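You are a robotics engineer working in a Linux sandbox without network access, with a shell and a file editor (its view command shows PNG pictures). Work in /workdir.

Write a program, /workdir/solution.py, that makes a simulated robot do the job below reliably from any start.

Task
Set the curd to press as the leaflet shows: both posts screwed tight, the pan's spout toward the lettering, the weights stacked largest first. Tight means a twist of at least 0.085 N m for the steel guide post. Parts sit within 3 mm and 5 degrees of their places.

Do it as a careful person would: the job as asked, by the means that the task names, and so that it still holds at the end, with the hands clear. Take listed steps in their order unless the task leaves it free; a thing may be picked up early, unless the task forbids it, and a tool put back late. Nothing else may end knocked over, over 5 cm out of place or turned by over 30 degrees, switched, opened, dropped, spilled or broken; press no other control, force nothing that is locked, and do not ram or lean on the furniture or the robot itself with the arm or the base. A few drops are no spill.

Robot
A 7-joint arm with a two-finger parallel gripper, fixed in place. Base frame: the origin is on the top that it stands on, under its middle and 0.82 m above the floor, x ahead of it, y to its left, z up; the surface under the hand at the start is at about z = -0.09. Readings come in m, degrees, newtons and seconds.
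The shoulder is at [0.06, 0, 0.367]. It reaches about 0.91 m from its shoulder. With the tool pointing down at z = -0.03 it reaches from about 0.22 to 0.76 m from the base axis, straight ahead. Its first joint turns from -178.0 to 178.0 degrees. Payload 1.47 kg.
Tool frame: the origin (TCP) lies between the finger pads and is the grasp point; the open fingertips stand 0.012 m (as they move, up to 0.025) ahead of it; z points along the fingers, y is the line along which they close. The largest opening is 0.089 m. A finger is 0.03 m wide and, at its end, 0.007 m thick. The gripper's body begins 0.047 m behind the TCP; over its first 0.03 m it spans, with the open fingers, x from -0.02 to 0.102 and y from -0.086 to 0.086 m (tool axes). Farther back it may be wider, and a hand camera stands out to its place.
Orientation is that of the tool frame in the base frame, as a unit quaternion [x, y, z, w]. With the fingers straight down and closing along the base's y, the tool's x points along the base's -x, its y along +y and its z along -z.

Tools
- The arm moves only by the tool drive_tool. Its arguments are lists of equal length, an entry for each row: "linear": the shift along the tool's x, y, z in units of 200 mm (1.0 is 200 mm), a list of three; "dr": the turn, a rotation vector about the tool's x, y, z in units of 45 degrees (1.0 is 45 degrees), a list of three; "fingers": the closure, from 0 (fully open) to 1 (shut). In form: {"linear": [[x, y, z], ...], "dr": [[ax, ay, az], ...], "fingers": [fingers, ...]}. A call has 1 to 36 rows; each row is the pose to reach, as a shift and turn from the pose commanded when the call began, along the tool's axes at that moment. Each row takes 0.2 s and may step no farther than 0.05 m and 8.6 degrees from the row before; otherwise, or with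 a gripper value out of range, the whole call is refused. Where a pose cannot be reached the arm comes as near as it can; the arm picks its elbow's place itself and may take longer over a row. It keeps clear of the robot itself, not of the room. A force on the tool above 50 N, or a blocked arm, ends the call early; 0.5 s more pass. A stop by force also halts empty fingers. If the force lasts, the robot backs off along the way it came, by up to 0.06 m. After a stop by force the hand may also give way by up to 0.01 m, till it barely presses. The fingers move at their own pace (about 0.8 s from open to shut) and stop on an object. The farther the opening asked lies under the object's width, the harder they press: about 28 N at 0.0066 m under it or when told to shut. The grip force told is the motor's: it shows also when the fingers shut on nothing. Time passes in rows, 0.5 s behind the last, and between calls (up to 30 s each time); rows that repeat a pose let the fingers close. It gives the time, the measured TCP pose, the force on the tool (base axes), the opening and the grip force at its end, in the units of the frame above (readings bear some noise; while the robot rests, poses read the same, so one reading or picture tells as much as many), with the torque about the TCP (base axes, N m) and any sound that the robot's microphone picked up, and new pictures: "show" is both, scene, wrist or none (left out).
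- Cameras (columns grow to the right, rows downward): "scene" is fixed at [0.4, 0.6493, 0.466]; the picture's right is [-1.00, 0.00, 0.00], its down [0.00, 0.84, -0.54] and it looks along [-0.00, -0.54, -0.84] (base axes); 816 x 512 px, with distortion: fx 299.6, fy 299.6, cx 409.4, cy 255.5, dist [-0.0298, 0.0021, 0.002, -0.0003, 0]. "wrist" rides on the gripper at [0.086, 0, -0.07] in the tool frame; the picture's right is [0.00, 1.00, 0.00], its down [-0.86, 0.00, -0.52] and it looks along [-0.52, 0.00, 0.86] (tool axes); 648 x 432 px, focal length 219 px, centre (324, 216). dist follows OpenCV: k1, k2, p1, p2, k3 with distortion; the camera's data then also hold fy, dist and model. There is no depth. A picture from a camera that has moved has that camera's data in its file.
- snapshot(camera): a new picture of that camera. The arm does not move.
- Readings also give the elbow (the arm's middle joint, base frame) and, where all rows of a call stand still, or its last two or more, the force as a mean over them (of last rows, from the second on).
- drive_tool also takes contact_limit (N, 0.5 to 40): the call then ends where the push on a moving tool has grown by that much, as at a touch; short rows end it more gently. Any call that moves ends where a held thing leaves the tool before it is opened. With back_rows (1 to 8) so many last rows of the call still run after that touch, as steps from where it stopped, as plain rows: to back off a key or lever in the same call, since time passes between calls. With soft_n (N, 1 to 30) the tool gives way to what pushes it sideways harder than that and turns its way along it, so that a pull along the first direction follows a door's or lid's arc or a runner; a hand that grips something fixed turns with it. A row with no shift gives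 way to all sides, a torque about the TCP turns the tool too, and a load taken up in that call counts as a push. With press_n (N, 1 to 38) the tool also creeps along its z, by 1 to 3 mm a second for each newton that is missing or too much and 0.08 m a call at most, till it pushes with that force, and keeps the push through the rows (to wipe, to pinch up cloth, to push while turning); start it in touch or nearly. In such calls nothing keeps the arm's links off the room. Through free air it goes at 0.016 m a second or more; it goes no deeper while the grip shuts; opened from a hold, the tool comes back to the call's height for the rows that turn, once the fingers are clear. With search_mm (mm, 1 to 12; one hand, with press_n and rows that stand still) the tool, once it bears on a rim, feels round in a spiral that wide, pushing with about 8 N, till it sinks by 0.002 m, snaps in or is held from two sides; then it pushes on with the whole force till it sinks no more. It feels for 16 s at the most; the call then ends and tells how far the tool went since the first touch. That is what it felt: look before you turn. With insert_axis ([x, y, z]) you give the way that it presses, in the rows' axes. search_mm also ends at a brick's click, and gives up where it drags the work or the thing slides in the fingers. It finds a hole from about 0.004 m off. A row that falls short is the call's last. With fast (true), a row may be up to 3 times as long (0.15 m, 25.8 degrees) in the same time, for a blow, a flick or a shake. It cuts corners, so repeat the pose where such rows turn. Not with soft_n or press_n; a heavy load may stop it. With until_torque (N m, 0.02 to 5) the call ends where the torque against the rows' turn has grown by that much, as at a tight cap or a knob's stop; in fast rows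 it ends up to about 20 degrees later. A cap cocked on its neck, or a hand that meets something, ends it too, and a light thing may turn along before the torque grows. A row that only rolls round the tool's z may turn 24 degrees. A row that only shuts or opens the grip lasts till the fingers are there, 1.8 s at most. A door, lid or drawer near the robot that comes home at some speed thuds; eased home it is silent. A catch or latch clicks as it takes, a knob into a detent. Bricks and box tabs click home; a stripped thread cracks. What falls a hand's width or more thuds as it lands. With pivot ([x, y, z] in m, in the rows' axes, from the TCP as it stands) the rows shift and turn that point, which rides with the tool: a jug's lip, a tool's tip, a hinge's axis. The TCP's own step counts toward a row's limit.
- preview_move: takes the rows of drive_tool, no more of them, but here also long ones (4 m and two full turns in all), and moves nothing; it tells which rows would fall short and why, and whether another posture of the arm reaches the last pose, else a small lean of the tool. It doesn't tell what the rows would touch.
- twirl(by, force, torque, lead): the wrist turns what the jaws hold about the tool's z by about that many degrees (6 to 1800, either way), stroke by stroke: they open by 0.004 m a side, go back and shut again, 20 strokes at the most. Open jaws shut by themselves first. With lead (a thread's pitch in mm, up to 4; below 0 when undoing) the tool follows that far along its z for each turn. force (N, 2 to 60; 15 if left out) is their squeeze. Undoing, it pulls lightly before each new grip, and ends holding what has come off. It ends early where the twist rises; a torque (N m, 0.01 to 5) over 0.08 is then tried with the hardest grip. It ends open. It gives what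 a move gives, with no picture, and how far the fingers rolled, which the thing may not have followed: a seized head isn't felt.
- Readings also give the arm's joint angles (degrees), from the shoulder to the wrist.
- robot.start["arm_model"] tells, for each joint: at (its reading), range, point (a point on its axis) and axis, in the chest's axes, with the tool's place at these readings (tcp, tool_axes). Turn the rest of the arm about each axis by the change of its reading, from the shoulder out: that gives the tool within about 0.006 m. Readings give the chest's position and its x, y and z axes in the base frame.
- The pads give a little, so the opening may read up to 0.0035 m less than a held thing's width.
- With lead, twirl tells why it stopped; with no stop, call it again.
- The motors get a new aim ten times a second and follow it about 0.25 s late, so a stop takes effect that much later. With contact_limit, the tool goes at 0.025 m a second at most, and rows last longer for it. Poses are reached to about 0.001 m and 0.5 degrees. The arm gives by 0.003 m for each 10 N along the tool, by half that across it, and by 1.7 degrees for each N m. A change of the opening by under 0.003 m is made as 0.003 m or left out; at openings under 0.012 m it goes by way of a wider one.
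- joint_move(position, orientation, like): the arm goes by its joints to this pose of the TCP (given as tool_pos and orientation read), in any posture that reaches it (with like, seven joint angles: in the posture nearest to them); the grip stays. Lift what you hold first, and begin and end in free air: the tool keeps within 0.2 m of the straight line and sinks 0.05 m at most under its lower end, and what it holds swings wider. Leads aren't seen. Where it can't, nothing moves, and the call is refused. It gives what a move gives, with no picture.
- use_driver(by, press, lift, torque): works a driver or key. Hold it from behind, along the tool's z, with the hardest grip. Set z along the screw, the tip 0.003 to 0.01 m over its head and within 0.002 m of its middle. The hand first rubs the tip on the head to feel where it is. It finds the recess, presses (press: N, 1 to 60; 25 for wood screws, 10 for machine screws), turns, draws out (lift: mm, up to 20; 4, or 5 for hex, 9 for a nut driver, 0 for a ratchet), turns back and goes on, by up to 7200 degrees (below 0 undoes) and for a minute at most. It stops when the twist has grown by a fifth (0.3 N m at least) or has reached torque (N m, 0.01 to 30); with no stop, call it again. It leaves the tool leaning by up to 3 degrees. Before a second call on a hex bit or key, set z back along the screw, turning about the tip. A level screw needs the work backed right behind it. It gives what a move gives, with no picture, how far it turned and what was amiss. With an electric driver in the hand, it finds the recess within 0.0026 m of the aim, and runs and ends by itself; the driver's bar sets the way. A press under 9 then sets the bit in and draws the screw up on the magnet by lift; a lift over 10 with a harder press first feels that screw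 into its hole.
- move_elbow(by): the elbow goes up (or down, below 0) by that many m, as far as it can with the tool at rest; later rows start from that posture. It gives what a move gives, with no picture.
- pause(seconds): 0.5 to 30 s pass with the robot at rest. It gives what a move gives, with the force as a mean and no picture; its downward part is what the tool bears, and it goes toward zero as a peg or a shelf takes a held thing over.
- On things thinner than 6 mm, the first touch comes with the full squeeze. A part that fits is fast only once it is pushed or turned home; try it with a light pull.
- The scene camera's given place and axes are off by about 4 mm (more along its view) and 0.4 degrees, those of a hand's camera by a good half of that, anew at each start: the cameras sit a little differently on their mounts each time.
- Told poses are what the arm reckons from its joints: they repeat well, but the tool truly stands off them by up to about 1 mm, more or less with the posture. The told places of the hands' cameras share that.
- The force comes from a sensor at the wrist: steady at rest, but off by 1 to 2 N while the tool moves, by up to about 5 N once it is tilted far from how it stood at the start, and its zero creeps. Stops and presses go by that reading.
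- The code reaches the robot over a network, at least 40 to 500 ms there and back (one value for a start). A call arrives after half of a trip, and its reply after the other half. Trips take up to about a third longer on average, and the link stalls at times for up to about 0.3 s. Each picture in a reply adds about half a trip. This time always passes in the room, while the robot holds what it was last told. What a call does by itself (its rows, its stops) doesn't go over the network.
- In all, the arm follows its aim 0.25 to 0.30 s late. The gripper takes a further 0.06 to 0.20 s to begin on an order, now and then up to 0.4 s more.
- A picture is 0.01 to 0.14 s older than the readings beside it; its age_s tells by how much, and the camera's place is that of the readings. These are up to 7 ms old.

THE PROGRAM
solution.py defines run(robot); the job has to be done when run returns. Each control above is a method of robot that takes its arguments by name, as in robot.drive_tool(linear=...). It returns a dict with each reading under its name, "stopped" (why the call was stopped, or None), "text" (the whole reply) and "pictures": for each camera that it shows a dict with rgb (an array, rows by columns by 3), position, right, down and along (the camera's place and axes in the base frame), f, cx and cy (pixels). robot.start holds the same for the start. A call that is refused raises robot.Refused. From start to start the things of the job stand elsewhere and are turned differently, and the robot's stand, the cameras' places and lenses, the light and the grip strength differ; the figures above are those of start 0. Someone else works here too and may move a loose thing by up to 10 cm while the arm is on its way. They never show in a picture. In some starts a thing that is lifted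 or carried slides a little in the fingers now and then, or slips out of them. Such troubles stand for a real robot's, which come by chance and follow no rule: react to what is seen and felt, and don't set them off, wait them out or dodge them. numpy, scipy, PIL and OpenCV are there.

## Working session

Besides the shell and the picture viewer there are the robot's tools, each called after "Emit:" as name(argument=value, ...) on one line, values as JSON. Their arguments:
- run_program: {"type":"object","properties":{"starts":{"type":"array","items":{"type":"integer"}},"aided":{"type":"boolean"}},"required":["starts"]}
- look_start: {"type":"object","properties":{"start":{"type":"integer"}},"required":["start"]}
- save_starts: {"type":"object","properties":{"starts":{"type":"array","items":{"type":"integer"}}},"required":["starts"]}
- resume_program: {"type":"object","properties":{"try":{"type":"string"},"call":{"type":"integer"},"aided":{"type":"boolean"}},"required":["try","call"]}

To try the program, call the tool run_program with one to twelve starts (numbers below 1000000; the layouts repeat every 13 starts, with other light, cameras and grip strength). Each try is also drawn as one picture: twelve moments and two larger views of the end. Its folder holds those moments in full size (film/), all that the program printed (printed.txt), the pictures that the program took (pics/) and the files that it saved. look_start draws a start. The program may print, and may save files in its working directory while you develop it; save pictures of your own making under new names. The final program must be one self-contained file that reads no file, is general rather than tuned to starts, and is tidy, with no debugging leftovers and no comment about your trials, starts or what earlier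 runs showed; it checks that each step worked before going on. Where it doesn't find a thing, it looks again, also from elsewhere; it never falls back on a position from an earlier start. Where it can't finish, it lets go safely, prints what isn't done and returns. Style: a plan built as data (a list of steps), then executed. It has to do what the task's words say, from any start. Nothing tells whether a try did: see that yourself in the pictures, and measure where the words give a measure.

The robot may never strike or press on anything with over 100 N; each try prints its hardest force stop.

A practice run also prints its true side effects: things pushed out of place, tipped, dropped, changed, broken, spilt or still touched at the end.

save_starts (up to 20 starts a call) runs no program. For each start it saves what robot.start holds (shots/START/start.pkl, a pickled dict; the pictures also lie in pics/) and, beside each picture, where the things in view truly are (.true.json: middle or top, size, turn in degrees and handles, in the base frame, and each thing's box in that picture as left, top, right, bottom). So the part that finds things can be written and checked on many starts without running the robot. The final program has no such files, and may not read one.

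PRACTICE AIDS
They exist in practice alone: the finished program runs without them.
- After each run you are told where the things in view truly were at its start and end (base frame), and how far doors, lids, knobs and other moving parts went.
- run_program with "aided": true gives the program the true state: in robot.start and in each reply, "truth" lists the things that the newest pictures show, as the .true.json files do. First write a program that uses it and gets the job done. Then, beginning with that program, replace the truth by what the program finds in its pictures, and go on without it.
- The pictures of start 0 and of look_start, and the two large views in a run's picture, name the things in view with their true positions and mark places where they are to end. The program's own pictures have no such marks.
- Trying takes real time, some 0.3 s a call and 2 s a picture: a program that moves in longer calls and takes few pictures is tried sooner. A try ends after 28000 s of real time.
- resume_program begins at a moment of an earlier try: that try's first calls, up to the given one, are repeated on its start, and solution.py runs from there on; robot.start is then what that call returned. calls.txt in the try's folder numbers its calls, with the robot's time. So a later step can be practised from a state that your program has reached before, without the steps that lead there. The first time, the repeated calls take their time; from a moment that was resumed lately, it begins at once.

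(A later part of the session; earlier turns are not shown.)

```bash
cd /workdir && cat src/50_bench.py src/60_hand.py
```

```text
# ---------------------------------------------------------------- the things and where they are

def spread(level, up, lean, yaw):
    """How far a thing may be off, in millimetres and degrees."""
    return np.r_[np.array([level, level, up]) * MM, np.array([lean, lean, yaw]) * DEG]


ON_TABLE, PROPPED, ANYHOW = spread(10, 0.7, 0.1, 5), spread(10, 5, 3, 5), spread(10, 5, 6, 6)
# In the fingers: along the pads, across them and up, then about these three.
HELD = np.array([1.5 * MM, 0.6 * MM, 0.7 * MM, 0.4 * DEG, 1.2 * DEG, 1.5 * DEG])
SLID = np.array([2.5 * MM, 0.6 * MM, 11 * MM, 0.6 * DEG, 11 * DEG, 4 * DEG])
# The merit that it takes to find a thing, and to confirm it where it is known to be.
SEEN, FAINT = 0.42, 0.28


@dataclass
class Grip:
    """How a part is taken, in millimetres in its own frame.

    The fingers close on it at height or, if it has fallen over, at one of the spare heights. Their tips pass that point by depth, but
    stay above lowest. A soft part is held at a set opening.
    """
    width: float
    height: float
    depth: float
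    lowest: float = 3.0
    spare: tuple = ()
    opening: float = 0.0
    places: tuple = tuple((0, 0, yaw, 0.0) for yaw in range(0, 360, 15))

    @property
    def approach(self):
        return min(OPEN, (self.width + 21) * MM)

    @property
    def parting(self):
        return (self.width + 12) * MM

    @property
    def shut(self):
        return self.opening or self.width

    def grasps(self, tilt, pose, level):
        """Tool poses in the frame of a part at pose, at this tilt to it and clear of what it rests on, after their costs."""
        for rank, height in enumerate(pose.fallen and self.spare or [self.height]):
            depth = min(self.depth, (height - self.lowest - 15 * abs(np.sin(tilt))) / np.cos(tilt)) * MM
            for x, y, yaw, cost in self.places if depth > 0 else ():
                grasp = Pose(np.array([x, y, height]) * MM, pointing_down(yaw * DEG, tilt))
                sideways, across, down = -(pose @ grasp).R[2]
                if down > 0.55 and abs(across) < 0.25:
                    below = pose.place(grasp.p)[2] - level
                    below = min(below, max(self.width / 2, 10) * MM) if pose.fallen else below
                    back = fingertip(self.width * MM) - min(depth, (below - 2.2 * MM - 15 * MM * abs(sideways)) / down)
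                    slant = max(abs(tilt), np.arccos(min(down, 1)))
                    yield cost + 2 * rank + 15 * abs(across) + slant / (5 * DEG), grasp @ Pose(-back * UP)


def pan_walls():
    """Places on the pan's walls, clear of its corners and its spout."""
    return tuple((*(turn(wall * DEG * UP) @ (along, 46.6, 0))[:2], wall + flip, abs(along) / 10)
                 for wall in (0, 90, 180, 270) for flip in (0, 180)
                 for along in ((-27, 27) if wall == 180 else (-26, -13, 0, 13, 26)))


@dataclass(eq=False)
class Thing:
    """Its pose is None till it is found. Its seat is its pose on the base, once it is set.

    Toppled is the angle by which it lies when it has fallen over; lost is where it left the fingers.
    """
    name: str
    shape: Shape
    grip: Grip = None
    cell: float = 2 * MM
    toppled: float = None
    leeway: np.ndarray = field(default_factory=ON_TABLE.copy)
    pose: Pose = None
    seat: Pose = None
    lost: np.ndarray = None

    @property
    def form(self):
        return self.shape.at(self.pose)

    def rests(self):
        """The ways it may come to rest, as poses over a level surface's origin."""
        rests = [Pose(np.zeros(3))]
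        if self.toppled:
            lying = self.shape.at(Pose(np.zeros(3), turn([self.toppled * DEG, 0, 0])))
            rests.append(Pose(-np.r_[lying.middle[:2], lying.edges[:, 2].min()], turn([self.toppled * DEG, 0, 0])))
        return rests


def make_things():
    across_bar = tuple((0, 0, yaw, abs(np.cos(yaw * DEG))) for yaw in range(0, 360, 15))
    things = [Thing("base", BASE, cell=3 * MM), Thing("rack", RACK, cell=3 * MM), Thing("curd stand", COASTER),
              Thing("pan", PAN, Grip(2.7, 15, 7, lowest=6.5, places=pan_walls()), cell=3 * MM),
              Thing("curd", CURD, Grip(51, 26, 14, lowest=9, opening=45), toppled=90, leeway=spread(10, 2, 4, 1)),
              Thing("hoop", HOOP, Grip(61, 57, 13), toppled=90),
              Thing("follower", FOLLOWER, Grip(26, 43, 13, lowest=14), toppled=106.5),
              Thing("bar", BAR, Grip(12, 80, 15, lowest=18, spare=(50, 70), places=across_bar), cell=3 * MM, toppled=101),
              Thing("large weight", LARGE, Grip(58, 24, 4.5), toppled=90),
              Thing("medium weight", MEDIUM, Grip(50, 15, 8), toppled=90),
              Thing("small weight", SMALL, Grip(42, 14, 8), toppled=90)]
    things += [Thing(name, POST, Grip(16, 134, 17, spare=(88, 112, 62)), toppled=90, leeway=spread(3, 0.2, 0.5, 1))
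               for name in ("first post", "second post")]
    things += [Thing(name, LEAFLET, cell=5 * MM, leeway=spread(10, 2, 1, 5)) for name in ("leaflet", "other leaflet")]
    return {thing.name: thing for thing in things}


class Bench:
    """What is known of the table and the things on it."""

    def __init__(self, start):
        picture = start["pictures"]["wrist"]
        self.mount = Pose((np.array(picture["position"]) - start["tool_pos"]) @ camera_axes(picture))
        self.level, self.table, self.relief = start["tool_pos"][2] - 0.24, None, None
        self.things, self.first_views = make_things(), []
        self.base, self.rack = self.things["base"], self.things["rack"]

    def all_of(self, form):
        return [thing for thing in self.things.values() if thing.shape is form]

    def rack_holes(self):
        return [upright(self.rack.pose.place([x * MM, 0, 8 * MM])) for x in RACK_HOLES]

    def stands(self, thing):
        """Whether a part is upright and down on the table, its stand or its rack."""
        return thing.pose.lean < 8 * DEG and thing.pose.p[2] < self.level + 15 * MM

    def solids(self, *but):
        there = [t for t in self.things.values() if t.pose and t.lost is None and t not in but]
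        return [solid.at(t.pose) for t in there for solid in t.shape.solids]

    def obstacles(self, *but):
        """The clutter first, which is only roughly known, then the table and the things."""
        table = Solid(Pose((self.level - 1) * UP), np.array([3.0, 3.0, 1.0]))
        return [self.relief or table, table] + self.solids(*but)

    def merit(self, thing, pose, views):
        """From 0 to 1: how well the views bear out that the thing is at pose."""
        form = thing.shape.at(pose)
        if pose.fallen:
            form.spots = form.flank()
        edges, colour = agreement(views, form, self.table, self.solids(thing))
        return edges * np.sqrt(colour)

    def refine(self, thing, pose, views, leeway):
        """The best supported pose near the given one, after its merit."""
        frame = Pose(pose.place(thing.shape.middle))
        inside = frame.inverse() @ pose
        form, others = thing.shape.at(inside), self.solids(thing)

        def judge(fitted):
            return self.merit(thing, fitted @ inside, views)

        frame = fit(views, form, frame, leeway, (8, 6, 4, 3, 2, 2), others)
        best = judge(frame), frame
        if 0.22 < best[0] < 0.55:
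            near = np.minimum(leeway, 1.5 * thing.cell / np.repeat([1, form.radius], 3))
            tries = (24, 12, 6) if leeway is ANYHOW else (8,)
            best = max(best, explore(views, form, frame, leeway if leeway is ANYHOW else near, judge, tries, others), key=mark)
        return best[0], best[1] @ inside

    def taken(self, thing, pose):
        """Whether a pose sinks into the table or, down on it, clashes with another thing."""
        form = thing.shape.at(pose)
        points = np.vstack([s.skin(0.03) for s in form.solids] + [s.pose.p for s in form.solids])
        nested = {POST: [self.rack], RACK: self.all_of(POST)}.get(thing.shape, [])
        foot = form.edges[:, 2].min() - self.level
        return foot < -5 * MM or foot < 15 * MM and any(
            other.distance(points).min() < -5 * MM or any(s.distance(other.pose.p) < -5 * MM for s in form.solids)
            for other in self.solids(thing, *nested))

    def search(self, things, views, centre, half, least=SEEN):
        """Look for things that stand on the table about centre, the best supported first. Returns those not found."""
        scans, fits, found = {}, {}, []
        for thing in things:
            if thing.cell not in scans:
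                scans[thing.cell] = Scan(views, Grid(centre, half, thing.cell), self.level, self.table)
            if thing.shape not in fits:
                starts = scans[thing.cell].candidates(thing.shape, 25 if thing.shape is LEAFLET else 4)
                fits[thing.shape] = [self.refine(thing, pose, views, thing.leeway) for pose in starts + [thing.pose] if pose]
            found += [(merit, thing, pose) for merit, pose in fits[thing.shape]]
        missing = list(things)
        for merit, thing, pose in sorted(found, key=mark, reverse=True):
            if thing in missing and merit > least and not self.taken(thing, pose):
                thing.pose = pose
                missing.remove(thing)
        return missing

    def seek(self, thing, views, centre, half, hints):
        """Look for a part that may have fallen over, or onto something. Returns its merit, pose and leeway.

        What the first views already showed at a place does not count.
        """
        views = [view.without(s for t in self.all_of(LEAFLET) if t.pose for s in t.form.solids) for view in views]
        grid, starts = Grid(centre, half, max(thing.cell, half / 200)), [(pose, ON_TABLE) for pose in [thing.pose] + hints]
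        for height in np.array([0, 12, 24, 34]) * MM:
            scan = Scan(views, grid, self.level + height, self.table)
            for rest in thing.rests():
                poses = scan.candidates(thing.shape.at(rest).from_above() if rest.fallen else thing.shape, 3 if height else 8)
                starts += [(pose @ rest, PROPPED if height else ON_TABLE) for pose in poses]

        def tried(start, leeway):
            merit, pose = self.refine(thing, start, views, leeway)
            old = 1 if self.taken(thing, pose) else max(0, self.merit(thing, pose, self.first_views))
            return merit - old - 0.06 * (leeway is not ON_TABLE), pose, leeway

        found = sorted((tried(*start) for start in starts), key=mark, reverse=True)
        if found[0][0] < 0.6:
            found += [tried(pose, ANYHOW) for _, pose, _ in found[:4]]
        return max(found, key=mark)

    def in_fingers(self, thing, hold, view, width):
        """How well the view shows a held part, and its pose in the tool's frame."""
        across = view.tool.R[:, 1]
        along = unit(np.cross(across, UP))
        pads = Pose(view.tool.place((fingertip(width) - 0.01) * UP), np.c_[along, across, np.cross(along, across)])
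        inside = pads.inverse() @ view.tool @ hold
        form = thing.shape.at(inside).squeezed(thing.grip.shut / thing.grip.width)

        def judge(fitted):
            moved = pads.inverse() @ fitted
            doubt = 0.02 * np.abs(np.r_[moved.p, turn_of(moved.R)] / SLID).sum() + 0.03 * max(moved.p[2] / MM, 0)
            return agreement([view], form.at(fitted), self.table)[0] - doubt

        fitted = fit([view], form, pads, HELD, (6, 4, 3, 2, 2))
        best = judge(fitted), fitted
        if best[0] < 0.7:
            slid = explore([view], form, pads @ Pose(-0.011 * UP), SLID, judge, (90, 30, 12))
            if slid[0] > best[0] + 0.08 and not close(slid[1], pads, 3, 3):
                best = slid
        return best[0], view.tool.inverse() @ best[1] @ inside

    def press(self):
        """The base with all that is set on it, as one shape."""
        return sum((t.shape.at(t.seat) for t in self.things.values() if t.seat), BASE)

    def follow_press(self, views, starts, hidden_by=()):
        """The base's pose as the views have it near one of the starts, or None. The parts on it follow."""
        shape = self.press()
        poses = [fit(views, shape, start, spread(3, 0.7, 0.1, 1), (8, 6, 4, 3, 2, 2), hidden_by) for start in starts]
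        edges, pose = max(((agreement(views, shape.at(p), self.table, hidden_by)[0], p) for p in poses), key=mark)
        if edges < 0.5:
            return None
        self.base.pose = upright(np.r_[pose.p[:2], self.level], pose.yaw)
        for thing in self.things.values():
            if thing.seat:
                thing.pose = self.base.pose @ thing.seat
        return pose


# ---------------------------------------------------------------- moving

def plumb(a, b):
    """Whether one pose lies straight over the other, turned alike."""
    return np.hypot(*(a.p - b.p)[:2]) < 3 * MM and np.linalg.norm(turn_of(a.R.T @ b.R)) < 2 * DEG


class Hand:
    """Moves the tool clear of what the bench is known to hold, and takes pictures."""

    def __init__(self, robot, bench):
        self.robot, self.bench, self.arm = robot, bench, Arm(robot.start)
        self.reading = robot.start
        self.aim = self.pose
        self.asked = OPEN
        self.held, self.hold = None, None

    @property
    def pose(self):
        return Pose(np.array(self.reading["tool_pos"]), Rotation.from_quat(self.reading["orientation"]).as_matrix())

    @property
    def width(self):
        return self.reading["width"]

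    @property
    def stopped(self):
        return self.reading["stopped"] or ""

    @property
    def empty(self):
        return self.width < 1 * MM or self.reading["grasp_force"] < 0.6 or "left the tool" in self.stopped

    def call(self, control, aim=None, **arguments):
        """Run a control of the robot. Tells whether the tool stands at aim afterwards."""
        try:
            self.reading = getattr(self.robot, control)(**arguments)
        except self.robot.Refused as refusal:
            raise Trouble(f"{control} was refused: {refusal}") from None
        arrived = bool(aim) and not self.stopped and close(aim, self.pose, 4, 2)
        self.aim = aim if arrived else self.pose
        if self.held and self.empty:
            self.held.lost = (self.pose @ self.hold).p
            self.release()
            raise Trouble("it slipped out of the fingers")
        return arrived

    def rows(self, poses, **options):
        steps = [self.aim.inverse() @ pose for pose in poses]
        return self.call("drive_tool", poses[-1], linear=[(s.p / 0.2).tolist() for s in steps],
                         dr=[(turn_of(s.R) / (45 * DEG)).tolist() for s in steps],
                         fingers=[float(np.clip(1 - self.asked / OPEN, 0, 1))] * len(steps), show="none", **options)

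    def slide(self, goal, step=15 * MM, **options):
        """A straight move. Tells whether it got there."""
        shift, twist = goal.p - self.aim.p, turn_of(goal.R @ self.aim.R.T)
        count = int(min(35, max(np.linalg.norm(shift) / step, np.linalg.norm(twist) / (4 * DEG))) + 1)
        shares = (np.arange(count) + 1) / count
        return self.rows([Pose(self.aim.p + k * shift, turn(k * twist) @ self.aim.R) for k in shares], **options)

    def rise(self, by, **options):
        return self.slide(self.aim.shifted(by * UP), **options)

    def jaws(self, width):
        self.asked = float(np.clip(width, 0, OPEN))
        self.rows([self.aim] * 3)

    def release(self):
        thing, self.held = self.held, None
        self.jaws(thing.grip.parting)

    def look(self):
        picture = self.robot.snapshot(camera="wrist")["pictures"]["wrist"]
        return View(picture, self.pose, self.width, self.bench.mount)

    def skin(self, width, load=()):
        """Points over the hand and its load, in the tool's frame."""
        return np.vstack([s.skin(8 * MM) for s in finger_solids(width) + HAND_BODY + list(load)])

    def gaps(self, q, skin, obstacles):
        """The distance of hand and arm from each obstacle, and from the robot's stand."""
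        points = self.arm.forward(q)[0].place(skin)
        balls, radii = self.arm.links(q)
        middle = (points.min(0) + points.max(0)) / 2
        extent = np.linalg.norm(points - middle, axis=1).max()
        gaps = []
        for solid, first in [(s, 0) for s in obstacles] + [(s, -12) for s in STAND]:
            gap = (solid.distance(balls[first:]) - radii[first:]).min()
            near = solid.distance(middle) < extent + 0.03
            gaps.append(min(gap, solid.distance(points).min()) if near else gap)
        return np.array(gaps)

    def cost(self, pose, skin, obstacles, least):
        """How cramped a tool pose is; infinite where it is out of reach or too near a known thing."""
        q = self.arm.posture(pose)
        if q is None:
            return np.inf
        gaps = self.gaps(q, skin, obstacles)
        if gaps[1:].min() < least:
            return np.inf
        crowding = np.clip(1 - gaps / 0.025, 0, 2) ** 2
        return 4 * crowding[2:].sum() + crowding[0] + (q[6] / np.pi) ** 2 + q[2] ** 2 + q[4] ** 2

    def raised(self, pose, level):
        """A pose within reach over the given one, at this level; the pose itself if there is none."""
        bearing, distance = self.arm.polar(pose.p)
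        for out, R in ((distance, pose.R), (np.clip(distance, 0.27, 0.66), pose.R),
                       (np.clip(distance, 0.27, 0.66), pointing_down(pose.yaw))):
            via = Pose(self.arm.at_polar(bearing, out, level), R)
            if level > pose.p[2] + 2 * MM and self.arm.posture(via) is not None:
                return via
        return pose

    def route(self, goal, margin):
        """Poses to pass on the lowest way to goal that keeps the margin, or None."""
        start, end = (self.pose, np.radians(self.reading["joint angles"])), (goal, self.arm.posture(goal))
        if end[1] is None:
            return None
        skin = self.skin(self.width, self.held.shape.at(self.hold).solids if self.held else ())
        obstacles, marks = self.bench.obstacles(self.held), np.array([np.zeros(3), CAMERA])
        ends = [(pose.place(marks), self.gaps(q, skin, obstacles) - 3 * MM) for pose, q in (start, end)]

        def free(q):
            """Right over an end, the hand may come as near to things as it does there."""
            here = self.arm.forward(q)[0].place(marks)
            needed = [gaps + 0.3 * np.hypot(*(here - there).T[:2]).max() for there, gaps in ends]
            return np.all(self.gaps(q, skin, obstacles) > np.minimum(np.minimum(*needed), margin))

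        def clear(first, second):
            (a, qa), (b, qb) = first, second
            if plumb(a, b):
                way = [self.arm.posture(Pose(p, b.R)) for p in np.linspace(a.p, b.p, 2 + int(abs(a.p[2] - b.p[2]) / 0.03))]
                return all(q is not None and free(q) for q in way[1:])
            way = np.linspace(qa, qb, 2 + int(np.abs((qb - qa) * (1, 1, 1, 1, 0.5, 0.5, 0.4)).max() / (2 * DEG)))
            tcp = np.array([self.arm.forward(q)[0].p for q in way])
            return tcp[:, 2].min() > min(a.p[2], b.p[2]) - 0.04 and all(map(free, way[1:])) \
                and np.linalg.norm(tcp - np.linspace(a.p, b.p, len(tcp)), axis=1).max() < 0.17

        if clear(start, end):
            return [goal]
        for level in np.arange(min(self.pose.p[2], goal.p[2]) + 0.025, self.bench.level + 0.52, 0.025):
            up, over = [[(top, self.arm.posture(top))] if top is not pose else []
                        for pose in (start[0], goal) for top in [self.raised(pose, level)]]
            halfway = self.raised(self.arm.forward((([start] + up)[-1][1] + (over + [end])[0][1]) / 2)[0], level)
            for between in ([], [(halfway, self.arm.posture(halfway))]):
                stops = [start] + up + between + over + [end]
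                if all(q is not None for _, q in stops) and all(map(clear, stops, stops[1:])):
                    return [pose for pose, _ in stops[1:]]
        return None

    def swing(self, goal):
        """Go to goal by the joints, with the elbow on top."""
        return self.call("joint_move", goal, position=goal.p.tolist(),
                         orientation=Rotation.from_matrix(goal.R).as_quat().tolist(),
                         like=np.degrees(self.arm.posture(goal)).tolist())

    def stops(self, goal):
        for margin in (0.035, 0.02, 0.008):
            stops = self.route(goal, margin)
            if stops:
                return stops
        raise Trouble("there is no clear way")

    def go(self, stop):
        """One leg of a route; short legs and those straight down stop at a touch."""
        if plumb(self.aim, stop) and stop.p[2] > self.aim.p[2]:
            arrived = self.slide(stop)
        elif plumb(self.aim, stop) or close(self.aim, stop, 40, 15):
            arrived = self.slide(stop, step=5 * MM, contact_limit=6)
        else:
            arrived = self.swing(stop)
        if not arrived:
            raise Trouble("a move ended early")

    def travel(self, goal):
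        for stop in self.stops(goal):
            self.go(stop)
```

```bash
cd /workdir && cat src/70_job.py
```

```text
# ---------------------------------------------------------------- the job

@dataclass(frozen=True)
class Step:
    """An action on a part, after which its foot is at x and z on the base, in millimetres.

    It slides down by entry before it sits, centred on the part that is named as its guide.
    """
    action: str
    part: str
    x: float
    z: float
    entry: float = 0
    guide: str = None

    @property
    def lift(self):
        return (self.entry + 30) * MM


PLAN = [
    Step("place", "first post", x=STUDS[0], z=32, entry=7),
    Step("tighten", "first post", x=STUDS[0], z=27),
    Step("place", "second post", x=STUDS[1], z=32, entry=7),
    Step("tighten", "second post", x=STUDS[1], z=27),
    Step("place", "pan", x=0, z=20.3, entry=4.5),
    Step("place", "curd", x=0, z=30.1, entry=3.5),
    Step("place", "hoop", x=0, z=25.2, entry=46, guide="curd"),
    Step("place", "follower", x=0, z=69.3, entry=25.5, guide="hoop"),
    Step("place", "bar", x=0, z=125.6, entry=61),
    Step("place", "large weight", x=0, z=141.5, entry=85, guide="bar"),
    Step("place", "medium weight", x=0, z=169.1, entry=57.5, guide="bar"),
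    Step("place", "small weight", x=0, z=192.4, entry=34, guide="bar"),
]

TRIES = 8
TIGHT, PITCH, THREAD = 0.14, 1.25, 1100  # N m; mm; degrees that a post turns at the least before it is down
TILTS = np.array([0, 5, 10, 16, 22, 28, 36, 45, 54, 68]) * DEG
NUDGES = np.array([(0, 0, 0)] * 3 + [(1.2, 0, 0), (-0.6, 1, 0), (-0.6, -1, 0)]) * MM


class Job:
    def __init__(self, robot):
        self.bench = Bench(robot.start)
        self.hand = Hand(robot, self.bench)
        self.arm, self.things, self.base = self.hand.arm, self.bench.things, self.bench.base
        self.done, self.tries = set(), Counter()

    # ------------------------------------------------------------ finding

    def views_from(self, poses):
        views = []
        for pose in poses:
            try:
                self.hand.travel(pose)
                views.append(self.hand.look())
            except Trouble:
                continue
        return views

    def overview(self, bearing, turns):
        """Views of the near and the far part of the table, from above the leaflets."""
        return self.views_from(
            Pose(self.arm.at_polar(bearing + turn_ * DEG, distance, self.bench.level + 0.33),
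                 pointing_down(bearing + turn_ * DEG, tilt * DEG))
            for k, turn_ in enumerate(turns) for distance, tilt in [(0.38, 5), (0.58, 28)][::1 if k % 2 else -1])

    def close_view(self, target, yaw, tilt):
        """A view of target from as near as there is room for, if any."""
        R, skin, obstacles = pointing_down(yaw, tilt), self.hand.skin(self.hand.width), self.bench.obstacles()
        poses = [Pose(target - R @ (CAMERA + distance * SIGHT), R) for distance in (0.19, 0.22, 0.25, 0.29, 0.34)]
        return self.views_from([p for p in poses if self.hand.cost(p, skin, obstacles, 0.02) < np.inf][:1])

    def find_base(self):
        hand, bench = self.hand, self.bench
        hand.rise(0.1)
        bearing, z, views = self.arm.polar(hand.pose.p)[0], hand.pose.p[2], []
        centre = self.arm.at_polar(bearing, 0.4, z)
        for turns in ((0, -25, 25), (55, 85), (-55, -85)):
            views += self.views_from(Pose(self.arm.at_polar(bearing + a * DEG, 0.5, z), pointing_down(bearing + a * DEG, 20 * DEG))
                                     for a in turns)
            level, bench.table = find_table(views, centre, z - 0.25)
            scan = Scan(views, Grid(centre, 0.7, 4 * MM), level, bench.table)
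            poses = [fit(views, BASE, pose, spread(10, 10, 0.1, 5), (6, 4, 3, 2, 2)) for pose in scan.candidates(BASE, 4)]
            merit, pose = max(((bench.merit(self.base, pose, views), pose) for pose in poses), key=mark, default=(0, None))
            if merit > 0.45:
                self.base.pose, bench.level = pose, pose.p[2]
                return
        raise Trouble("the base was not found")

    def calibrate(self, views):
        """Correct the camera's mount and the table's height on the base."""
        pose = fit(views, BASE, self.base.pose, spread(10, 10, 0.05, 5), (8, 6, 4, 3, 3, 2, 2, 2),
                   self.bench.solids(self.base), self.bench.mount)
        self.base.pose, self.bench.level = upright(pose.p, pose.yaw), pose.p[2]

    def find_things(self):
        bench, views = self.bench, []
        bearing, centre = self.arm.polar(self.base.pose.p)[0], self.base.pose.p
        posts, leaflets = bench.all_of(POST), bench.all_of(LEAFLET)
        missing = [t for t in self.things.values() if t not in posts + leaflets + [self.base]]
        for turns in ((-35, 0, 35), (70, 18, -18, -70)):
            views += self.overview(bearing, turns)
            self.calibrate(views)
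            for leaflet in leaflets:
                leaflet.pose = None
            unseen = bench.search(leaflets, views, centre, 0.75, 0.34)
            missing = bench.search(missing, views, centre, 0.6)
            if all(thing.shape is COASTER for thing in missing) and unseen != leaflets:
                break
        if any(thing.shape is not COASTER for thing in missing):
            raise Trouble("not found: " + ", ".join(thing.name for thing in missing))
        for post, hole in zip(posts, bench.rack_holes()):
            post.pose = hole
        known = bench.solids(*leaflets)
        bench.relief = Relief(views, Grid(centre, 0.7, 6 * MM), bench.level, bench.table, known)
        return views

    def study_base(self, views):
        """Measure the base from all round, and turn its frame so that the lettering faces its -y."""
        sides = {}
        for side in (-1, 1):
            outward = self.base.pose.yaw + side * np.pi / 2
            sides[side] = []
            for aside, tilt in ((-35, -15), (35, -15), (-50, 0), (50, 0), (0, 0), (-65, -15), (65, -15)):
                if len(sides[side]) < 2:
                    face = self.base.pose.place([0, side * 0.04, 0.02])
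                    sides[side] += self.close_view(face, outward + aside * DEG, tilt * DEG)
        close = sides[-1] + sides[1] + self.close_view(self.base.pose.p, self.arm.polar(self.base.pose.p)[0], 25 * DEG)
        self.calibrate(close + views)
        marks = {side: [m for m in (lettering(v, self.base.pose, side) for v in sides[side]) if m is not None] for side in sides}
        marks = {side: np.mean(marks[side]) if marks[side] else 0.1 for side in sides}
        if abs(marks[1] - marks[-1]) < 0.04:
            raise Trouble("the lettering was not found")
        if marks[1] > marks[-1]:
            self.base.pose = upright(self.base.pose.p, self.base.pose.yaw + np.pi)

    def survey(self):
        self.find_base()
        views = self.find_things()
        self.study_base(views)
        parts = [thing for thing in self.things.values() if thing.grip]
        for part in parts:
            part.pose = fit(views, part.shape, part.pose, part.leeway, (3, 2, 2), self.bench.solids(part))
        self.bench.first_views = [view.without(s for part in parts for s in part.form.solids) for view in views]

    def sight(self, thing, views):
        """Bring a loose part's pose up to date. Tells whether the views show it."""
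        if thing.shape is not POST and not self.bench.search([thing], views, thing.pose.p, 0.17):
            return True
        merit, pose = self.bench.refine(thing, thing.pose, views, thing.leeway)
        if merit > FAINT:
            thing.pose = pose
        return merit > FAINT

    def find_again(self, thing, hints):
        """Look for a lost part, first about where it was lost and then all over the table."""
        bench, bearing, views = self.bench, self.arm.polar(thing.lost)[0], []
        self.hand.jaws(OPEN)
        for turns, half, least in (((-10, 10), 0.28, 0.45), ((32, -32), 0.6, SEEN), ((-65, 65), 0.8, FAINT)):
            views += self.overview(bearing, turns)
            if thing.shape is POST:
                bench.search([bench.rack], views, bench.rack.pose.p, 0.2)
                hints = hints[:1] + bench.rack_holes()
            merit, pose, leeway = bench.seek(thing, views, thing.lost, half, hints)
            if merit > least:
                thing.pose, thing.leeway, thing.lost = pose, leeway, None
                return
        raise Trouble("it was not found again")

    def find_press(self):
        """Look for the base about where it was."""
        bench, old = self.bench, self.base.pose
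        views = self.overview(self.arm.polar(old.p)[0], (-15, 15))
        found = Scan(views, Grid(old.p, 0.2, self.base.cell), bench.level, bench.table).candidates(BASE, 4)
        if not bench.follow_press(views, [old] + [BASE.like(pose, old) for pose in found]):
            raise Trouble("the press was not found again")

    def regard(self):
        """Measure how the part sits in the fingers. Returns the view, if it shows the part."""
        hand, view = self.hand, self.hand.look()
        merit, hold = self.bench.in_fingers(hand.held, hand.hold, view, hand.width)
        if merit < 0.25:
            return None
        hand.hold = hold
        return view

    def seated(self, step, views):
        """Whether the views show the step's part in its place. If so, its seat is noted."""
        bench, thing = self.bench, self.things[step.part]
        press = bench.follow_press(views, [self.base.pose], thing.form.solids)
        if not press:
            return False
        others, place = bench.solids(thing), upright(np.array([step.x, 0, step.z]) * MM)
        start = upright(np.r_[thing.pose.p[:2], press.p[2] + place.p[2]], thing.pose.yaw)
        pose = fit(views, thing.shape, start, spread(2, 0.5, 0.5, 2), (6, 4, 3, 2, 2), others)
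        seat = press.inverse() @ pose
        if agreement(views, thing.shape.at(pose), bench.table, others)[0] < 0.35 \
                or not close(thing.shape.like(seat, place), place, 2.5, 3.5):
            return False
        thing.pose, thing.seat = pose, seat
        return True

    def check(self, step, views=()):
        """Whether the step's part is in its place; where the given views leave doubt, it is looked at from elsewhere."""
        middle = self.things[step.part].form.middle
        for aside in (0, -40, 40):
            views = views or self.close_view(middle, self.arm.polar(middle)[0] + aside * DEG, 0)
            if views and self.seated(step, views):
                return True
            views = ()
        return False

    # ------------------------------------------------------------ planning

    def goals(self, step):
        """The poses at which the step's part may be let go."""
        symmetry = self.things[step.part].shape.symmetry or 15 * DEG
        place = np.array([step.x, 0, step.z]) * MM
        if step.guide:
            guide = self.things[step.guide]
            mouth = guide.seat.place([0, 0, (step.z + step.entry) * MM - guide.seat.p[2]])
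            place[:2] = mouth[:2] * (0.6 if guide.grip.opening else 1)
        return [self.base.pose @ upright(place, yaw) for yaw in np.arange(0, 2 * np.pi - DEG, symmetry)]

    def free_places(self, thing):
        """Poses for a part on bare table, well within reach and near where it is. A fallen post stays lying."""
        rest = thing.rests()[thing.shape is POST and thing.pose.fallen]
        bench, bearings = self.bench, self.arm.polar(self.base.pose.p)[0] + np.arange(-80, 81, 1.5) * DEG
        middle = np.array([self.arm.at_polar(bearing, distance, bench.level)
                           for distance in np.arange(0.27, 0.71, 0.01) for bearing in bearings])
        room = np.min([bench.relief.room(middle)] + [s.distance(middle) for s in bench.solids(thing) + STAND], axis=0)
        room -= thing.shape.at(rest).radius
        merit = np.minimum(room, 0.04) - 0.05 * np.linalg.norm(middle - thing.pose.p, axis=1)
        if room[merit.argmax()] < 0:
            raise Trouble("there is no free place on the table")
        rolls = [rest @ upright(np.zeros(3), roll * DEG) for roll in range(0, 360, 15 if rest.fallen else 360)]
        return [upright(middle[merit.argmax()], yaw * DEG) @ pose for yaw in range(0, 360, 15) for pose in rolls]

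    def best_goal(self, thing, grasp, goals, lift, least, costs):
        """The cheapest goal for a part held by this grasp, after its cost. Costs keeps those of tool poses."""
        best = np.inf, None
        for goal in goals:
            tool = goal @ grasp
            key = tuple(np.round(np.r_[tool.p, tool.R.ravel()], 3))
            if key not in costs:
                reachable = self.arm.posture(tool.shifted(lift * UP)) is not None
                skin, obstacles = self.hand.skin(thing.grip.parting - 2 * MM), self.bench.obstacles(thing)
                costs[key] = self.hand.cost(tool, skin, obstacles, least) if reachable else np.inf
            best = min(best, (costs[key], goal), key=mark)
        return best

    def best_grasp(self, thing, goals, lift):
        """A tool pose in the part's frame that fits both where it is and at one of the goals, or None."""
        skin, obstacles = self.hand.skin(thing.grip.approach), self.bench.obstacles()
        best, costs = (np.inf, None), {}
        grasps = [entry for tilt in np.r_[TILTS, -TILTS[1:]] for entry in thing.grip.grasps(tilt, thing.pose, self.bench.level)]
        for cost, grasp in sorted(grasps, key=mark):
            tool = thing.pose @ grasp
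            if cost < best[0]:
                cost += self.hand.cost(tool, skin, obstacles, 1 * MM)
            if cost < best[0] and self.arm.posture(tool.shifted(0.05 * UP)) is not None:
                cost += self.best_goal(thing, grasp, goals, lift, 1.5 * MM, costs)[0]
                best = min(best, (cost, grasp), key=mark)
        return best[1]

    # ------------------------------------------------------------ handling

    def reach_for(self, thing, grasp):
        """Bring the open fingers round a part by eye. Tells whether it stayed where it was."""
        hand, planned = self.hand, thing.pose
        hand.jaws(thing.grip.approach)
        hand.travel(hand.raised(planned @ grasp, (planned @ grasp).p[2] + 0.09))
        for above in (0.04, 0):
            if not self.sight(thing, [hand.look()]):
                thing.lost = thing.pose.p
                raise Trouble("it is not where it was")
            thing.pose = thing.shape.like(thing.pose, planned)
            if not close(thing.pose, planned, 12, 10):
                return False
            if not hand.slide((thing.pose @ grasp).shifted(above * UP), step=4 * MM, contact_limit=5):
                raise Trouble("the fingers did not get round it")
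        return True

    def take(self, thing, goals, lift):
        """Pick a part up, by a grasp that fits a goal or else a free place. Tells whether it stayed so in the fingers."""
        hand = self.hand
        for _ in range(4):
            grasp = self.best_grasp(thing, goals, lift) or self.best_grasp(thing, self.free_places(thing), 0.03)
            if not grasp:
                thing.lost = thing.pose.p
                raise Trouble("there is no way to grasp it")
            if self.reach_for(thing, grasp):
                break
        else:
            raise Trouble("it does not stay put")
        hand.jaws(thing.grip.opening * MM)
        if hand.empty or abs(hand.width / MM - thing.grip.shut) > min(4, 0.7 * thing.grip.shut):
            hand.jaws(thing.grip.approach)
            raise Trouble("the fingers did not close on it")
        hand.held, hand.hold = thing, grasp.inverse()
        hand.rise(0.045 if self.bench.stands(thing) else max(lift - 0.02, 0.045), step=5 * MM, contact_limit=12)
        if "force" in hand.stopped:
            hand.slide(thing.pose @ grasp, step=3 * MM)
            hand.release()
            raise Trouble("it does not come up")
        return bool(self.regard()) and close(hand.hold, grasp.inverse(), 6, 5)

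    def carry(self, goals, lift):
        """Take the held part to lift over the best of the goals. Returns that goal; None if none fits the way it is held."""
        hand = self.hand
        for _ in range(4):
            hold = hand.hold
            _, goal = self.best_goal(hand.held, hold.inverse(), goals, lift, 0.5 * MM, {})
            if not goal:
                return None
            for stop in hand.stops((goal @ hold.inverse()).shifted(lift * UP)):
                hand.go(stop)
                self.regard()
                if not close(hand.hold, hold, 4, 3):
                    break
            else:
                return goal
        raise Trouble("it keeps sliding in the fingers")

    def align(self, place, offset):
        """Steer the held part by eye to an offset from a place on the base. Returns that place; None if the part slid."""
        hand, hold = self.hand, self.hand.hold
        for _ in range(4):
            view = self.regard()
            if not view or not close(hand.hold, hold, 4, 3):
                return None
            press = self.bench.follow_press([view], [self.base.pose], hand.held.shape.at(view.tool @ hand.hold).solids)
            if not press:
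                self.find_press()
                return None
            over = (press @ place @ hand.hold.inverse()).shifted(offset)
            settled = close(over, hand.pose, 3, 2)
            hand.slide(over, step=4 * MM, contact_limit=5)
            if settled:
                return press @ place
        return None

    def lower(self, z, slack):
        """Lower the held part till it bears. Tells whether its foot is then near height z; if not, it is lifted again."""
        hand = self.hand

        def above():
            return (hand.pose @ hand.hold).p[2] - z

        start, near = above(), slack + 1.5 * MM
        for _ in range(5):
            before = above()
            for level, step in ((max(start - 0.009, near), 1.2 * MM), (near, 4 * MM), (-near - MM, 0.7 * MM)):
                if above() > level + MM and not hand.rise(level - above(), step=step, contact_limit=3):
                    break
            if above() < slack or above() > before - MM:
                break
        if -slack - MM < above() < slack:
            return True
        hand.rise(start + 0.004 - above(), step=5 * MM, contact_limit=12)
        return False

    def insert(self, step):
        """Bring the held part over its place by eye, then lower it by feel. Tells whether it went in."""
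        for nudge in NUDGES:
            goal = self.carry(self.goals(step), step.lift)
            if not goal:
                return False
            goal = self.align(self.base.pose.inverse() @ goal, nudge + (step.entry + 4) * MM * UP)
            if goal and self.lower(goal.p[2], 2.5 * MM):
                return True
        return False

    def put_down(self, places=()):
        """Set the held part at one of the places, or else on bare table."""
        hand, thing = self.hand, self.hand.held
        goal = self.carry(places, 0.04) or self.carry(self.free_places(thing), 0.03)
        if not goal:
            raise Trouble("it cannot be put down")
        hand.slide((goal @ hand.hold.inverse()).shifted(0.01 * UP), step=4 * MM, contact_limit=3)
        if not self.lower(goal.p[2], 7 * MM):
            raise Trouble("it does not come to rest")
        thing.pose, thing.leeway = goal, ON_TABLE
        hand.release()
        hand.rise(0.05)

    def withdraw(self, thing):
        """Lift the open fingers off a part. Returns the view from there."""
        self.hand.rise(max(thing.form.edges[:, 2].max() + 0.05 - self.hand.pose.p[2], 0.04))
        return [self.hand.look()]

    # ------------------------------------------------------------ the actions; each tells whether its step is done

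    def place(self, step):
        hand, thing = self.hand, self.things[step.part]
        if thing.lost is not None:
            goal = self.goals(step)[0]
            self.find_again(thing, [goal])
            if close(thing.shape.like(thing.pose, goal), goal, 5, 8) and self.check(step):
                return True
        if not hand.held and not self.take(thing, self.goals(step), step.lift) and self.bench.stands(thing):
            self.put_down([thing.pose])
            return False
        if not self.insert(step):
            self.put_down()
            if thing.shape is POST and thing.pose.fallen:
                thing.pose = thing.pose @ END_FOR_END
            return False
        thing.pose = hand.pose @ hand.hold
        hand.release()
        if not self.check(step, self.withdraw(thing)):
            thing.lost = thing.pose.p
            raise Trouble("it does not sit right")
        return True

    def screw(self):
        """Turn what the fingers are round till it is tight. Where it binds early, it is backed off once and run in anew."""
        hand, rolled, backed = self.hand, 0, False
        for _ in range(5):
            hand.call("twirl", by=1800, force=15, torque=TIGHT, lead=PITCH)
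            rolled += hand.reading["fingers rolled"]
            slip = re.search(r"too hard.* about ([\d.]+) N m", hand.stopped)
            if "torque asked for" in hand.stopped or slip and float(slip[1]) >= 0.1:
                if rolled > THREAD or backed:
                    return True
                backed = True
                hand.call("twirl", by=-200, force=30, lead=-PITCH)
        return False

    def tighten(self, step):
        hand, post = self.hand, self.things[step.part]
        axis = upright(np.r_[post.pose.place(0.15 * UP)[:2], post.pose.p[2]])
        skin, obstacles = hand.skin(post.grip.parting), self.bench.obstacles(post)
        tool = min((axis @ grasp for _, grasp in post.grip.grasps(0, axis, self.bench.level)),
                   key=lambda pose: hand.cost(pose, skin, obstacles, 1 * MM))
        hand.jaws(post.grip.parting)
        hand.travel(tool.shifted(0.05 * UP))
        if not hand.slide(tool, step=4 * MM, contact_limit=5):
            raise Trouble("the fingers did not get round it")
        tight = self.screw()
        hand.jaws(post.grip.parting)
        post.seat = upright(np.r_[post.seat.p[:2], step.z * MM])
        if not self.check(step, self.withdraw(post)):
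            if not tight:
                post.seat, post.lost = None, post.pose.p
            raise Trouble("it does not stand on its stud")
        return tight

    # ------------------------------------------------------------ working through the plan

    @property
    def left(self):
        return [step for step in PLAN if step not in self.done or not self.things[step.part].seat]

    def attempt(self, step):
        self.tries[step] += 1
        try:
            if getattr(self, step.action)(step):
                self.done.add(step)
        except Trouble as trouble:
            print(f"{step.action} {step.part}: {trouble}")
            self.back_off()

    def back_off(self):
        with suppress(Trouble):
            self.hand.rise(0.05, step=5 * MM, contact_limit=12)

    def let_go(self):
        """Leave what is held on the table or, failing that, on what lies below it."""
        hand = self.hand
        for _ in range(2):
            with suppress(Trouble):
                if hand.held:
                    self.put_down()
        with suppress(Trouble):
            if hand.held:
                hand.rise(self.bench.level - hand.pose.p[2], step=3 * MM, contact_limit=3)
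                hand.release()
        self.back_off()


def run(robot):
    job = Job(robot)
    try:
        job.survey()
    except Trouble as trouble:
        print(f"survey: {trouble}")
    else:
        while job.left and job.tries[job.left[0]] < TRIES:
            job.attempt(job.left[0])
    job.let_go()
    if job.left:
        print("Not done: " + ", ".join(f"{step.action} {step.part}" for step in job.left))
```

```bash
cd /workdir && ls dev runs | head -120 && cat dev/trace.py dev/inject.py dev/logs.py dev/t_seek.py py.sh dev/sum.sh dev/ed.py
```

```text
dev:
base.py
col.py
common.py
ctx.sh
data.py
dims.py
e1.py
e2.py
e3.py
e4.py
e5.py
e6.py
ed.py
inject.py
logs.py
mont.py
ov.py
rings.py
sum.sh
t_arm.py
t_det.py
t_hold.py
t_leaf.py
t_plan.py
t_seek.py
t_survey.py
trace.py
truthbench.py
vis.py

runs:
002_start12
004_start9
005_start0
005_start1
005_start10
005_start11
005_start2
005_start3
005_start4
005_start5
005_start6
005_start7
005_start8
005_start9
006_start9
007_start12
007_start5
008_start6
009_start0
010_start0
011_start0
011_start2
011_start6
012_start14
012_start15
012_start16
012_start17
012_start18
012_start19
012_start20
012_start21
012_start22
012_start23
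012_start24
012_start25
013_start15
013_start21
013_start22
013_start23
013_start25
013_start26
013_start27
013_start28
014_start29
014_start30
014_start31
014_start32
014_start33
014_start34
014_start35
014_start36


# ---- dev tracing
import pickle, time as _time, sys as _sys
np.set_printoptions(precision=1, suppress=True, linewidth=200)
_LOG = []
_NAMES = {'base': 'cheese press base', 'pan': 'blue whey pan', 'curd': 'wrapped curd', 'hoop': 'perforated cheese hoop', 'follower': 'wooden follower', 'bar': 'pressing bar',
          'large weight': 'large iron weight', 'medium weight': 'medium iron weight', 'small weight': 'small iron weight', 'first post': 'steel guide post', 'second post': 'steel guide post'}
_TRUTH = [[]]
def _err(thing, pose):
    c = [t for t in _TRUTH[0] if t['name'] == _NAMES.get(thing.name)]
    if not c: return ''
    h = thing.shape.edges[:, 2].max()
    mid = pose.place([0, -0.013 if thing.name == 'pan' else 0, h / 2])
    t = min(c, key=lambda t: np.linalg.norm(mid - t['centre']))
    s = f" err {(mid - t['centre']) / MM} lean {pose.lean / DEG:.1f}/{t['tilt']}"
    return s + (f" yaw {(pose.yaw / DEG - t['yaw'] + 180) % 360 - 180:.1f}" if thing.shape.symmetry else '')
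def _where():
    f, out = _sys._getframe(2), []
    while f:
        if isinstance(f.f_locals.get('self'), Job) and f.f_code.co_name[0] not in '<_': out.append(f.f_code.co_name)
        f = f.f_back
    return '/'.join(out[:2][::-1])
_call = Hand.call
def _traced_call(self, control, aim=None, **a):
    try: ok = _call(self, control, aim, **a)
    except Trouble as e: print(f'   TROUBLE in {control} {_where()}: {e}'); raise
    r = self.reading
    miss = (self.pose.p - aim.p) / MM if aim else ''
    stop = (r['stopped'] or '')[:90]
    print(f"   {r['time']:6.1f} {control[:5]} {_where()} p {self.pose.p / MM} miss {miss} F {r['force']} w {r['width'] / MM:.1f} g {r['grasp_force']}",
          '' if ok else 'NOT OK ' + (stop.replace('the force on the tool changed by as much as was asked; the commanded pose now lies', 'FORCE')[:70] or 'short'), f"rolled {r['fingers rolled']} Tz {r['ft_torque'][2]}" if control == 'twirl' else '', r.get('sound') or '', flush=True)
    extra = [k for k in r if k not in _KNOWN and not k.startswith('stopped')]
    if extra: print('      keys', {k: r[k] for k in extra})
    return ok
_KNOWN = {'stopped', 'text', 'time', 'tool_pos', 'orientation', 'force', 'ft_torque', 'width', 'grasp_force', 'joint angles', 'elbow', "joints allow a turn about the tool's z of", 'chest position', 'chest axes', 'pictures', 'truth', 'mean force', 'fingers rolled', 'strokes'}
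Hand.call = _traced_call
def _look(self):
    reply = self.robot.snapshot(camera='wrist'); picture = reply['pictures']['wrist']; _new = reply.get('truth', []); _TRUTH[0] = _new + [t for t in _TRUTH[0] if 'overview' in _where() and t['name'] not in [n['name'] for n in _new]]
    b = self.bench
    _LOG.append(dict(where=_where(), time=self.reading['time'], jpg=cv2.imencode('.png', picture['rgb'])[1], pic={k: v for k, v in picture.items() if k != 'rgb'}, tool=(self.pose.p, self.pose.R), width=self.width,
                     mount=(b.mount.p, b.mount.R), level=b.level, table=b.table, held=self.held and self.held.name, hold=self.held and (self.hold.p.copy(), self.hold.R), truth=_TRUTH[0],
                     lost={n: t.lost for n, t in b.things.items() if t.lost is not None}, things={n: (t.pose.p, t.pose.R, t.seat and (t.seat.p, t.seat.R)) for n, t in b.things.items() if t.pose}))
    with open('log.pkl', 'ab') as f: pickle.dump(_LOG[-1], f)
    _LOG[-1] = None
    print(f'   view {len(_LOG) - 1}')
    return View(picture, self.pose, self.width, b.mount)
Hand.look = _look
def _after(cls, name, report):
    inner = getattr(cls, name)
    def _outer(self, *a, **k):
        t0 = _time.process_time(); out = inner(self, *a, **k)
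        try: text = report(self, out, *a, **k)
        except Exception as e: text = f'report failed {e!r}'
        if text is not None: print(f'  {name}: {text} [{_time.process_time() - t0:.1f}s]', flush=True)
        return out
    setattr(cls, name, _outer)
_after(Job, 'calibrate', lambda s, o, v: f"{len(v)} views mount {s.bench.mount.p / MM} {turn_of(s.bench.mount.R) / DEG * 10} level {s.bench.level / MM:.1f}" + _err(s.base, s.base.pose))
_after(Bench, 'search', lambda s, o, things, views, *a: '; '.join(f"{t.name} " + ('MISSING' if t in o else f"{s.merit(t, t.pose, views):.2f}" + (_err(t, t.pose) if len(things) == 1 else '')) for t in things))
_after(Bench, 'seek', lambda s, o, t, v, *a: f"{t.name} {len(v)} views {o[0]:.2f} at {o[1].p / MM} leeway {o[2][4] / DEG:.0f}" + _err(t, o[1]))
_after(Job, 'sight', lambda s, o, t, v: f"{t.name} {o} {s.bench.merit(t, t.pose, v):.2f}" + _err(t, t.pose) if t.shape is POST else None)
_after(Bench, 'in_fingers', lambda s, o, t, h, v, w: f"{t.name} {o[0]:.2f} hold {o[1].p / MM} {o[1].R[:2, 2] / DEG}" + _err(t, v.tool @ o[1]) + ('' if close(o[1], h, 4, 3) else ' SLID'))
_after(Bench, 'follow_press', lambda s, o, v, st, h=(): 'NOT SEEN' if not o else f"{agreement(v, s.press().at(o), s.table, h)[0]:.2f}" + _err(s.base, o))
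_after(Job, 'best_grasp', lambda s, o, t, *a: f"{t.name} r {s.arm.polar(t.pose.p)[1]:.3f} " + (f"tilt {o.lean / DEG:.0f} at {o.p / MM} yaw {wrap((t.pose @ o).yaw - s.arm.polar(t.pose.p)[0]) / DEG:.0f}" if o else 'NONE'))
_after(Job, 'lower', lambda s, o, z, *a: f"{o} above {((s.hand.pose @ s.hand.hold).p[2] - z) / MM:.1f}")
_after(Job, 'seated', lambda s, o, st, v: (lambda t: f"{t.name} {o} " + (f"seat {t.seat.p / MM - (st.x, 0, st.z)} {agreement(v, t.form, s.bench.table, s.bench.solids(t))[0]:.2f}" if o else '') + _err(t, t.pose))(s.things[st.part]))
_after(Job, 'attempt', lambda s, o, st: f"{st.action} {st.part} try {s.tries[st]} {'done' if st in s.done else 'NOT DONE'} t={s.hand.reading['time']:.0f}")
_after(Hand, 'route', lambda s, o, g, m: None if o or m > 0.01 else f'NONE margin {m}')
_lettering = lettering
def lettering(view, base, side):
    m = _lettering(view, base, side); print('  lettering', side, m and round(float(m), 3)); return m
import builtins as _b
def print(*a, **k):
    with open('trace.txt', 'a') as f: _b.print(*a, file=f)
    if str(a[0]).startswith(('Not done', 'survey')): _b.print(*a)
_run = run
def run(robot):
    try: _run(robot)
    except Exception:
        import traceback; print(traceback.format_exc()); _b.print('CRASH', traceback.format_exc()[-300:])


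# ---- dev: forced drops in transit
_go = Hand.go
_INJ = {}
def _inject_go(self, stop):
    if 'parts' not in _INJ:
        rng = np.random.default_rng(int(self.robot.start['pictures']['wrist']['rgb'].sum()) % 100000)
        names = [s.part for s in PLAN if s.action == 'place']
        _INJ.update(rng=rng, parts=set(rng.choice(names, 4, replace=False)))
    if self.held and self.held.name in _INJ['parts'] and np.hypot(*(stop.p - self.aim.p)[:2]) > 0.06:
        _INJ['parts'].remove(self.held.name); rng = _INJ['rng']
        qa, qb = np.radians(self.reading['joint angles']), self.arm.posture(stop); k = rng.uniform(0.0, 0.6)
        mid = self.arm.forward(qa + k * (qb - qa))[0]
        if k > 0.1: self.swing(mid)
        way = unit((stop.p - self.aim.p) * (1, 1, 0)); step = rng.uniform(0.008, 0.02)
        print(f'INJECT drop of {self.held.name} from {((self.pose @ self.hold).p[2] - self.bench.level) / MM:.0f} mm at {step * 5:.2f} m/s')
        self.asked = self.held.grip.parting
        self.rows([self.aim.shifted(way * step * (i + 1)) for i in range(3)])
    _go(self, stop)
Hand.go = _inject_go
import pickle,sys,glob,time
sys.path.insert(0,'/workdir/dev')
from mont import mont
np.set_printoptions(precision=2,suppress=True,linewidth=190)
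def readlog(run):
    L=[]
    with open(glob.glob(f'/workdir/runs/{run}')[0]+'/log.pkl','rb') as f:
        while True:
            try: L.append(pickle.load(f))
            except EOFError: return L
def view(l,mount=None): return View(dict(l['pic'],rgb=cv2.imdecode(l['jpg'],1)),Pose(*l['tool']),l['width'],mount or Pose(*l['mount']))
TH=make_things()
NAMES={'base':'cheese press base','pan':'blue whey pan','curd':'wrapped curd','hoop':'perforated cheese hoop','follower':'wooden follower','bar':'pressing bar','large weight':'large iron weight','medium weight':'medium iron weight','small weight':'small iron weight','first post':'steel guide post','second post':'steel guide post'}
def truepose(l,name,near=None):
    c=[t for t in l['truth'] if t['name']==NAMES[name]]
    if not c: return None
    t=min(c,key=lambda t:np.linalg.norm(np.array(t['centre'])-near)) if near is not None else c[0]
    P=upright(np.array(t['centre'])-TH[name].shape.edges[:,2].max()/2*UP,t['yaw']*DEG)
    return P@Pose(np.array([0,0.013,0])) if name=='pan' else P
def draw(v,forms,centre=None,size=160,out=400,text=''):
    im=v.image
    if centre is None: A=np.array([[1.,0,0],[0,1,0]]); wh=(648,432)
    else: c=v.project(centre); s=out/size; A=np.array([[s,0,out/2-s*c[0]],[0,s,out/2-s*c[1]]]); wh=(out,out)
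    im=cv2.warpAffine(im,A,wh,flags=cv2.INTER_CUBIC).clip(0,255).astype(np.uint8)
    for f,col in zip(forms,[(255,0,0),(0,255,0),(0,255,255)]+[(255,0,255)]*30):
        for x in v.project(v.edges_of(f)[:,:3])@A[:,:2].T+A[:,2]: cv2.circle(im,tuple(np.round(x).astype(int)),1,col,-1)
    cv2.putText(im,text,(3,14),0,0.45,(255,255,0)); return im
def benchof(l):
    B=Bench.__new__(Bench); B.mount=Pose(*l['mount']); B.level=l['level']; B.table=l['table']; B.relief=None; B.things=make_things(); B.base=B.things['base']; B.rack=B.things['rack']
    for n,(p,R,s) in l['things'].items(): B.things[n].pose=Pose(p,R); B.things[n].seat=s and Pose(*s)
    return B
# replay every find_again of the given runs
def episodes(run):
    L=readlog(run); first=[i for i,l in enumerate(L) if 'overview' in l['where']][:6]
    k=[i for i,l in enumerate(L) if 'reach_for' in l['where']][0]; m=Pose(*L[k]['mount']); B0=benchof(L[k])
    old=[view(L[i],m).without(s for t in B0.things.values() if t.grip for s in t.form.solids) for i in first]
    i=k
    while i<len(L):
        j=i
        while j<len(L) and 'overview' in L[j]['where']: j+=1
        if j>i and L[i].get('lost',1): yield L,list(range(i,j)),old
        i=j+1
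def truth_of(L,ids,name,B):
    c={tuple(t['centre']):t for i in ids for t in L[i]['truth'] if t['name']==NAMES[name]}.values()
    if 'post' in name:
        o=[t for t in B.all_of(POST) if t.name!=name][0].pose.place([0,0,.08]); c=[t for t in c if np.linalg.norm(t['centre']-o)>0.01]
    return list(c)[-1] if c else None
def middle(th,P): return P.place([0,-0.013 if th.name=='pan' else 0,th.shape.edges[:,2].max()/2])
if __name__=='__main__' and sys.argv[1:]:
  for pat in sys.argv[1:]:
    for d in sorted(glob.glob('/workdir/runs/'+pat)):
      run=d.split('/')[-1]
      for L,ids,old in episodes(run):
        B=benchof(L[ids[0]]); B.first_views=old
        lost=L[ids[0]].get('lost') or {'first post':L[ids[0]-1]['tool'][0]}
        for n,p in lost.items(): B.things[n].lost=p
        name=list(lost)[-1] if 'now' not in L[ids[0]] else L[ids[0]]['now']; th=B.things[name]; T=truth_of(L,ids[:4],name,B); t0=time.time()
        e,P,lw=B.seek(th,[view(L[i]) for i in ids[:4]],th.lost,0.28,B.rack_holes() if th.shape is POST else [])
        err=np.linalg.norm(middle(th,P)-T['centre'])/MM if T else -1
        print(run,ids[0],name,'%.2f'%e,'err %.0f'%err,'lean %.0f/%s'%(P.lean/DEG,T and T['tilt']),'h',T and round((T['foot_top_z'][0]-B.level)/MM),'lw %.0f'%(lw[4]/DEG),'dist %.0f'%(np.hypot(*(th.lost-T['centre'])[:2])/MM if T else -1),'%.0fs'%(time.time()-t0),'' if 0<=err<6 else '<<<<',flush=True)
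#!/bin/bash
f=$1; shift; cd /workdir; cat src/[0-9][0-9]_*.py dev/logs.py $f > /tmp/t_$$.py && python3 /tmp/t_$$.py "$@"; rm /tmp/t_$$.py
#!/bin/bash
# sum.sh RUNPREFIX : notable events
for d in /workdir/runs/$1*; do echo "== $(basename $d)"; grep -E "SLID|TROUBLE|NOT DONE|NOT SEEN|seek|MISSING|seated: .* False|lower: False|^place|^tighten|NONE|Error|INJECT|[^l].* short $" $d/trace.txt | grep -v "leaflet MISSING" | sed 's/ \[[0-9.]*s\]$//; s/  */ /g' | cut -c1-${2:-150} | uniq | head -${3:-14}; done
def sub(path,a,b):
    path='/workdir/src/'+path; s=open(path).read(); assert s.count(a)==1,(path,s.count(a),a); open(path,'w').write(s.replace(a,b))
```

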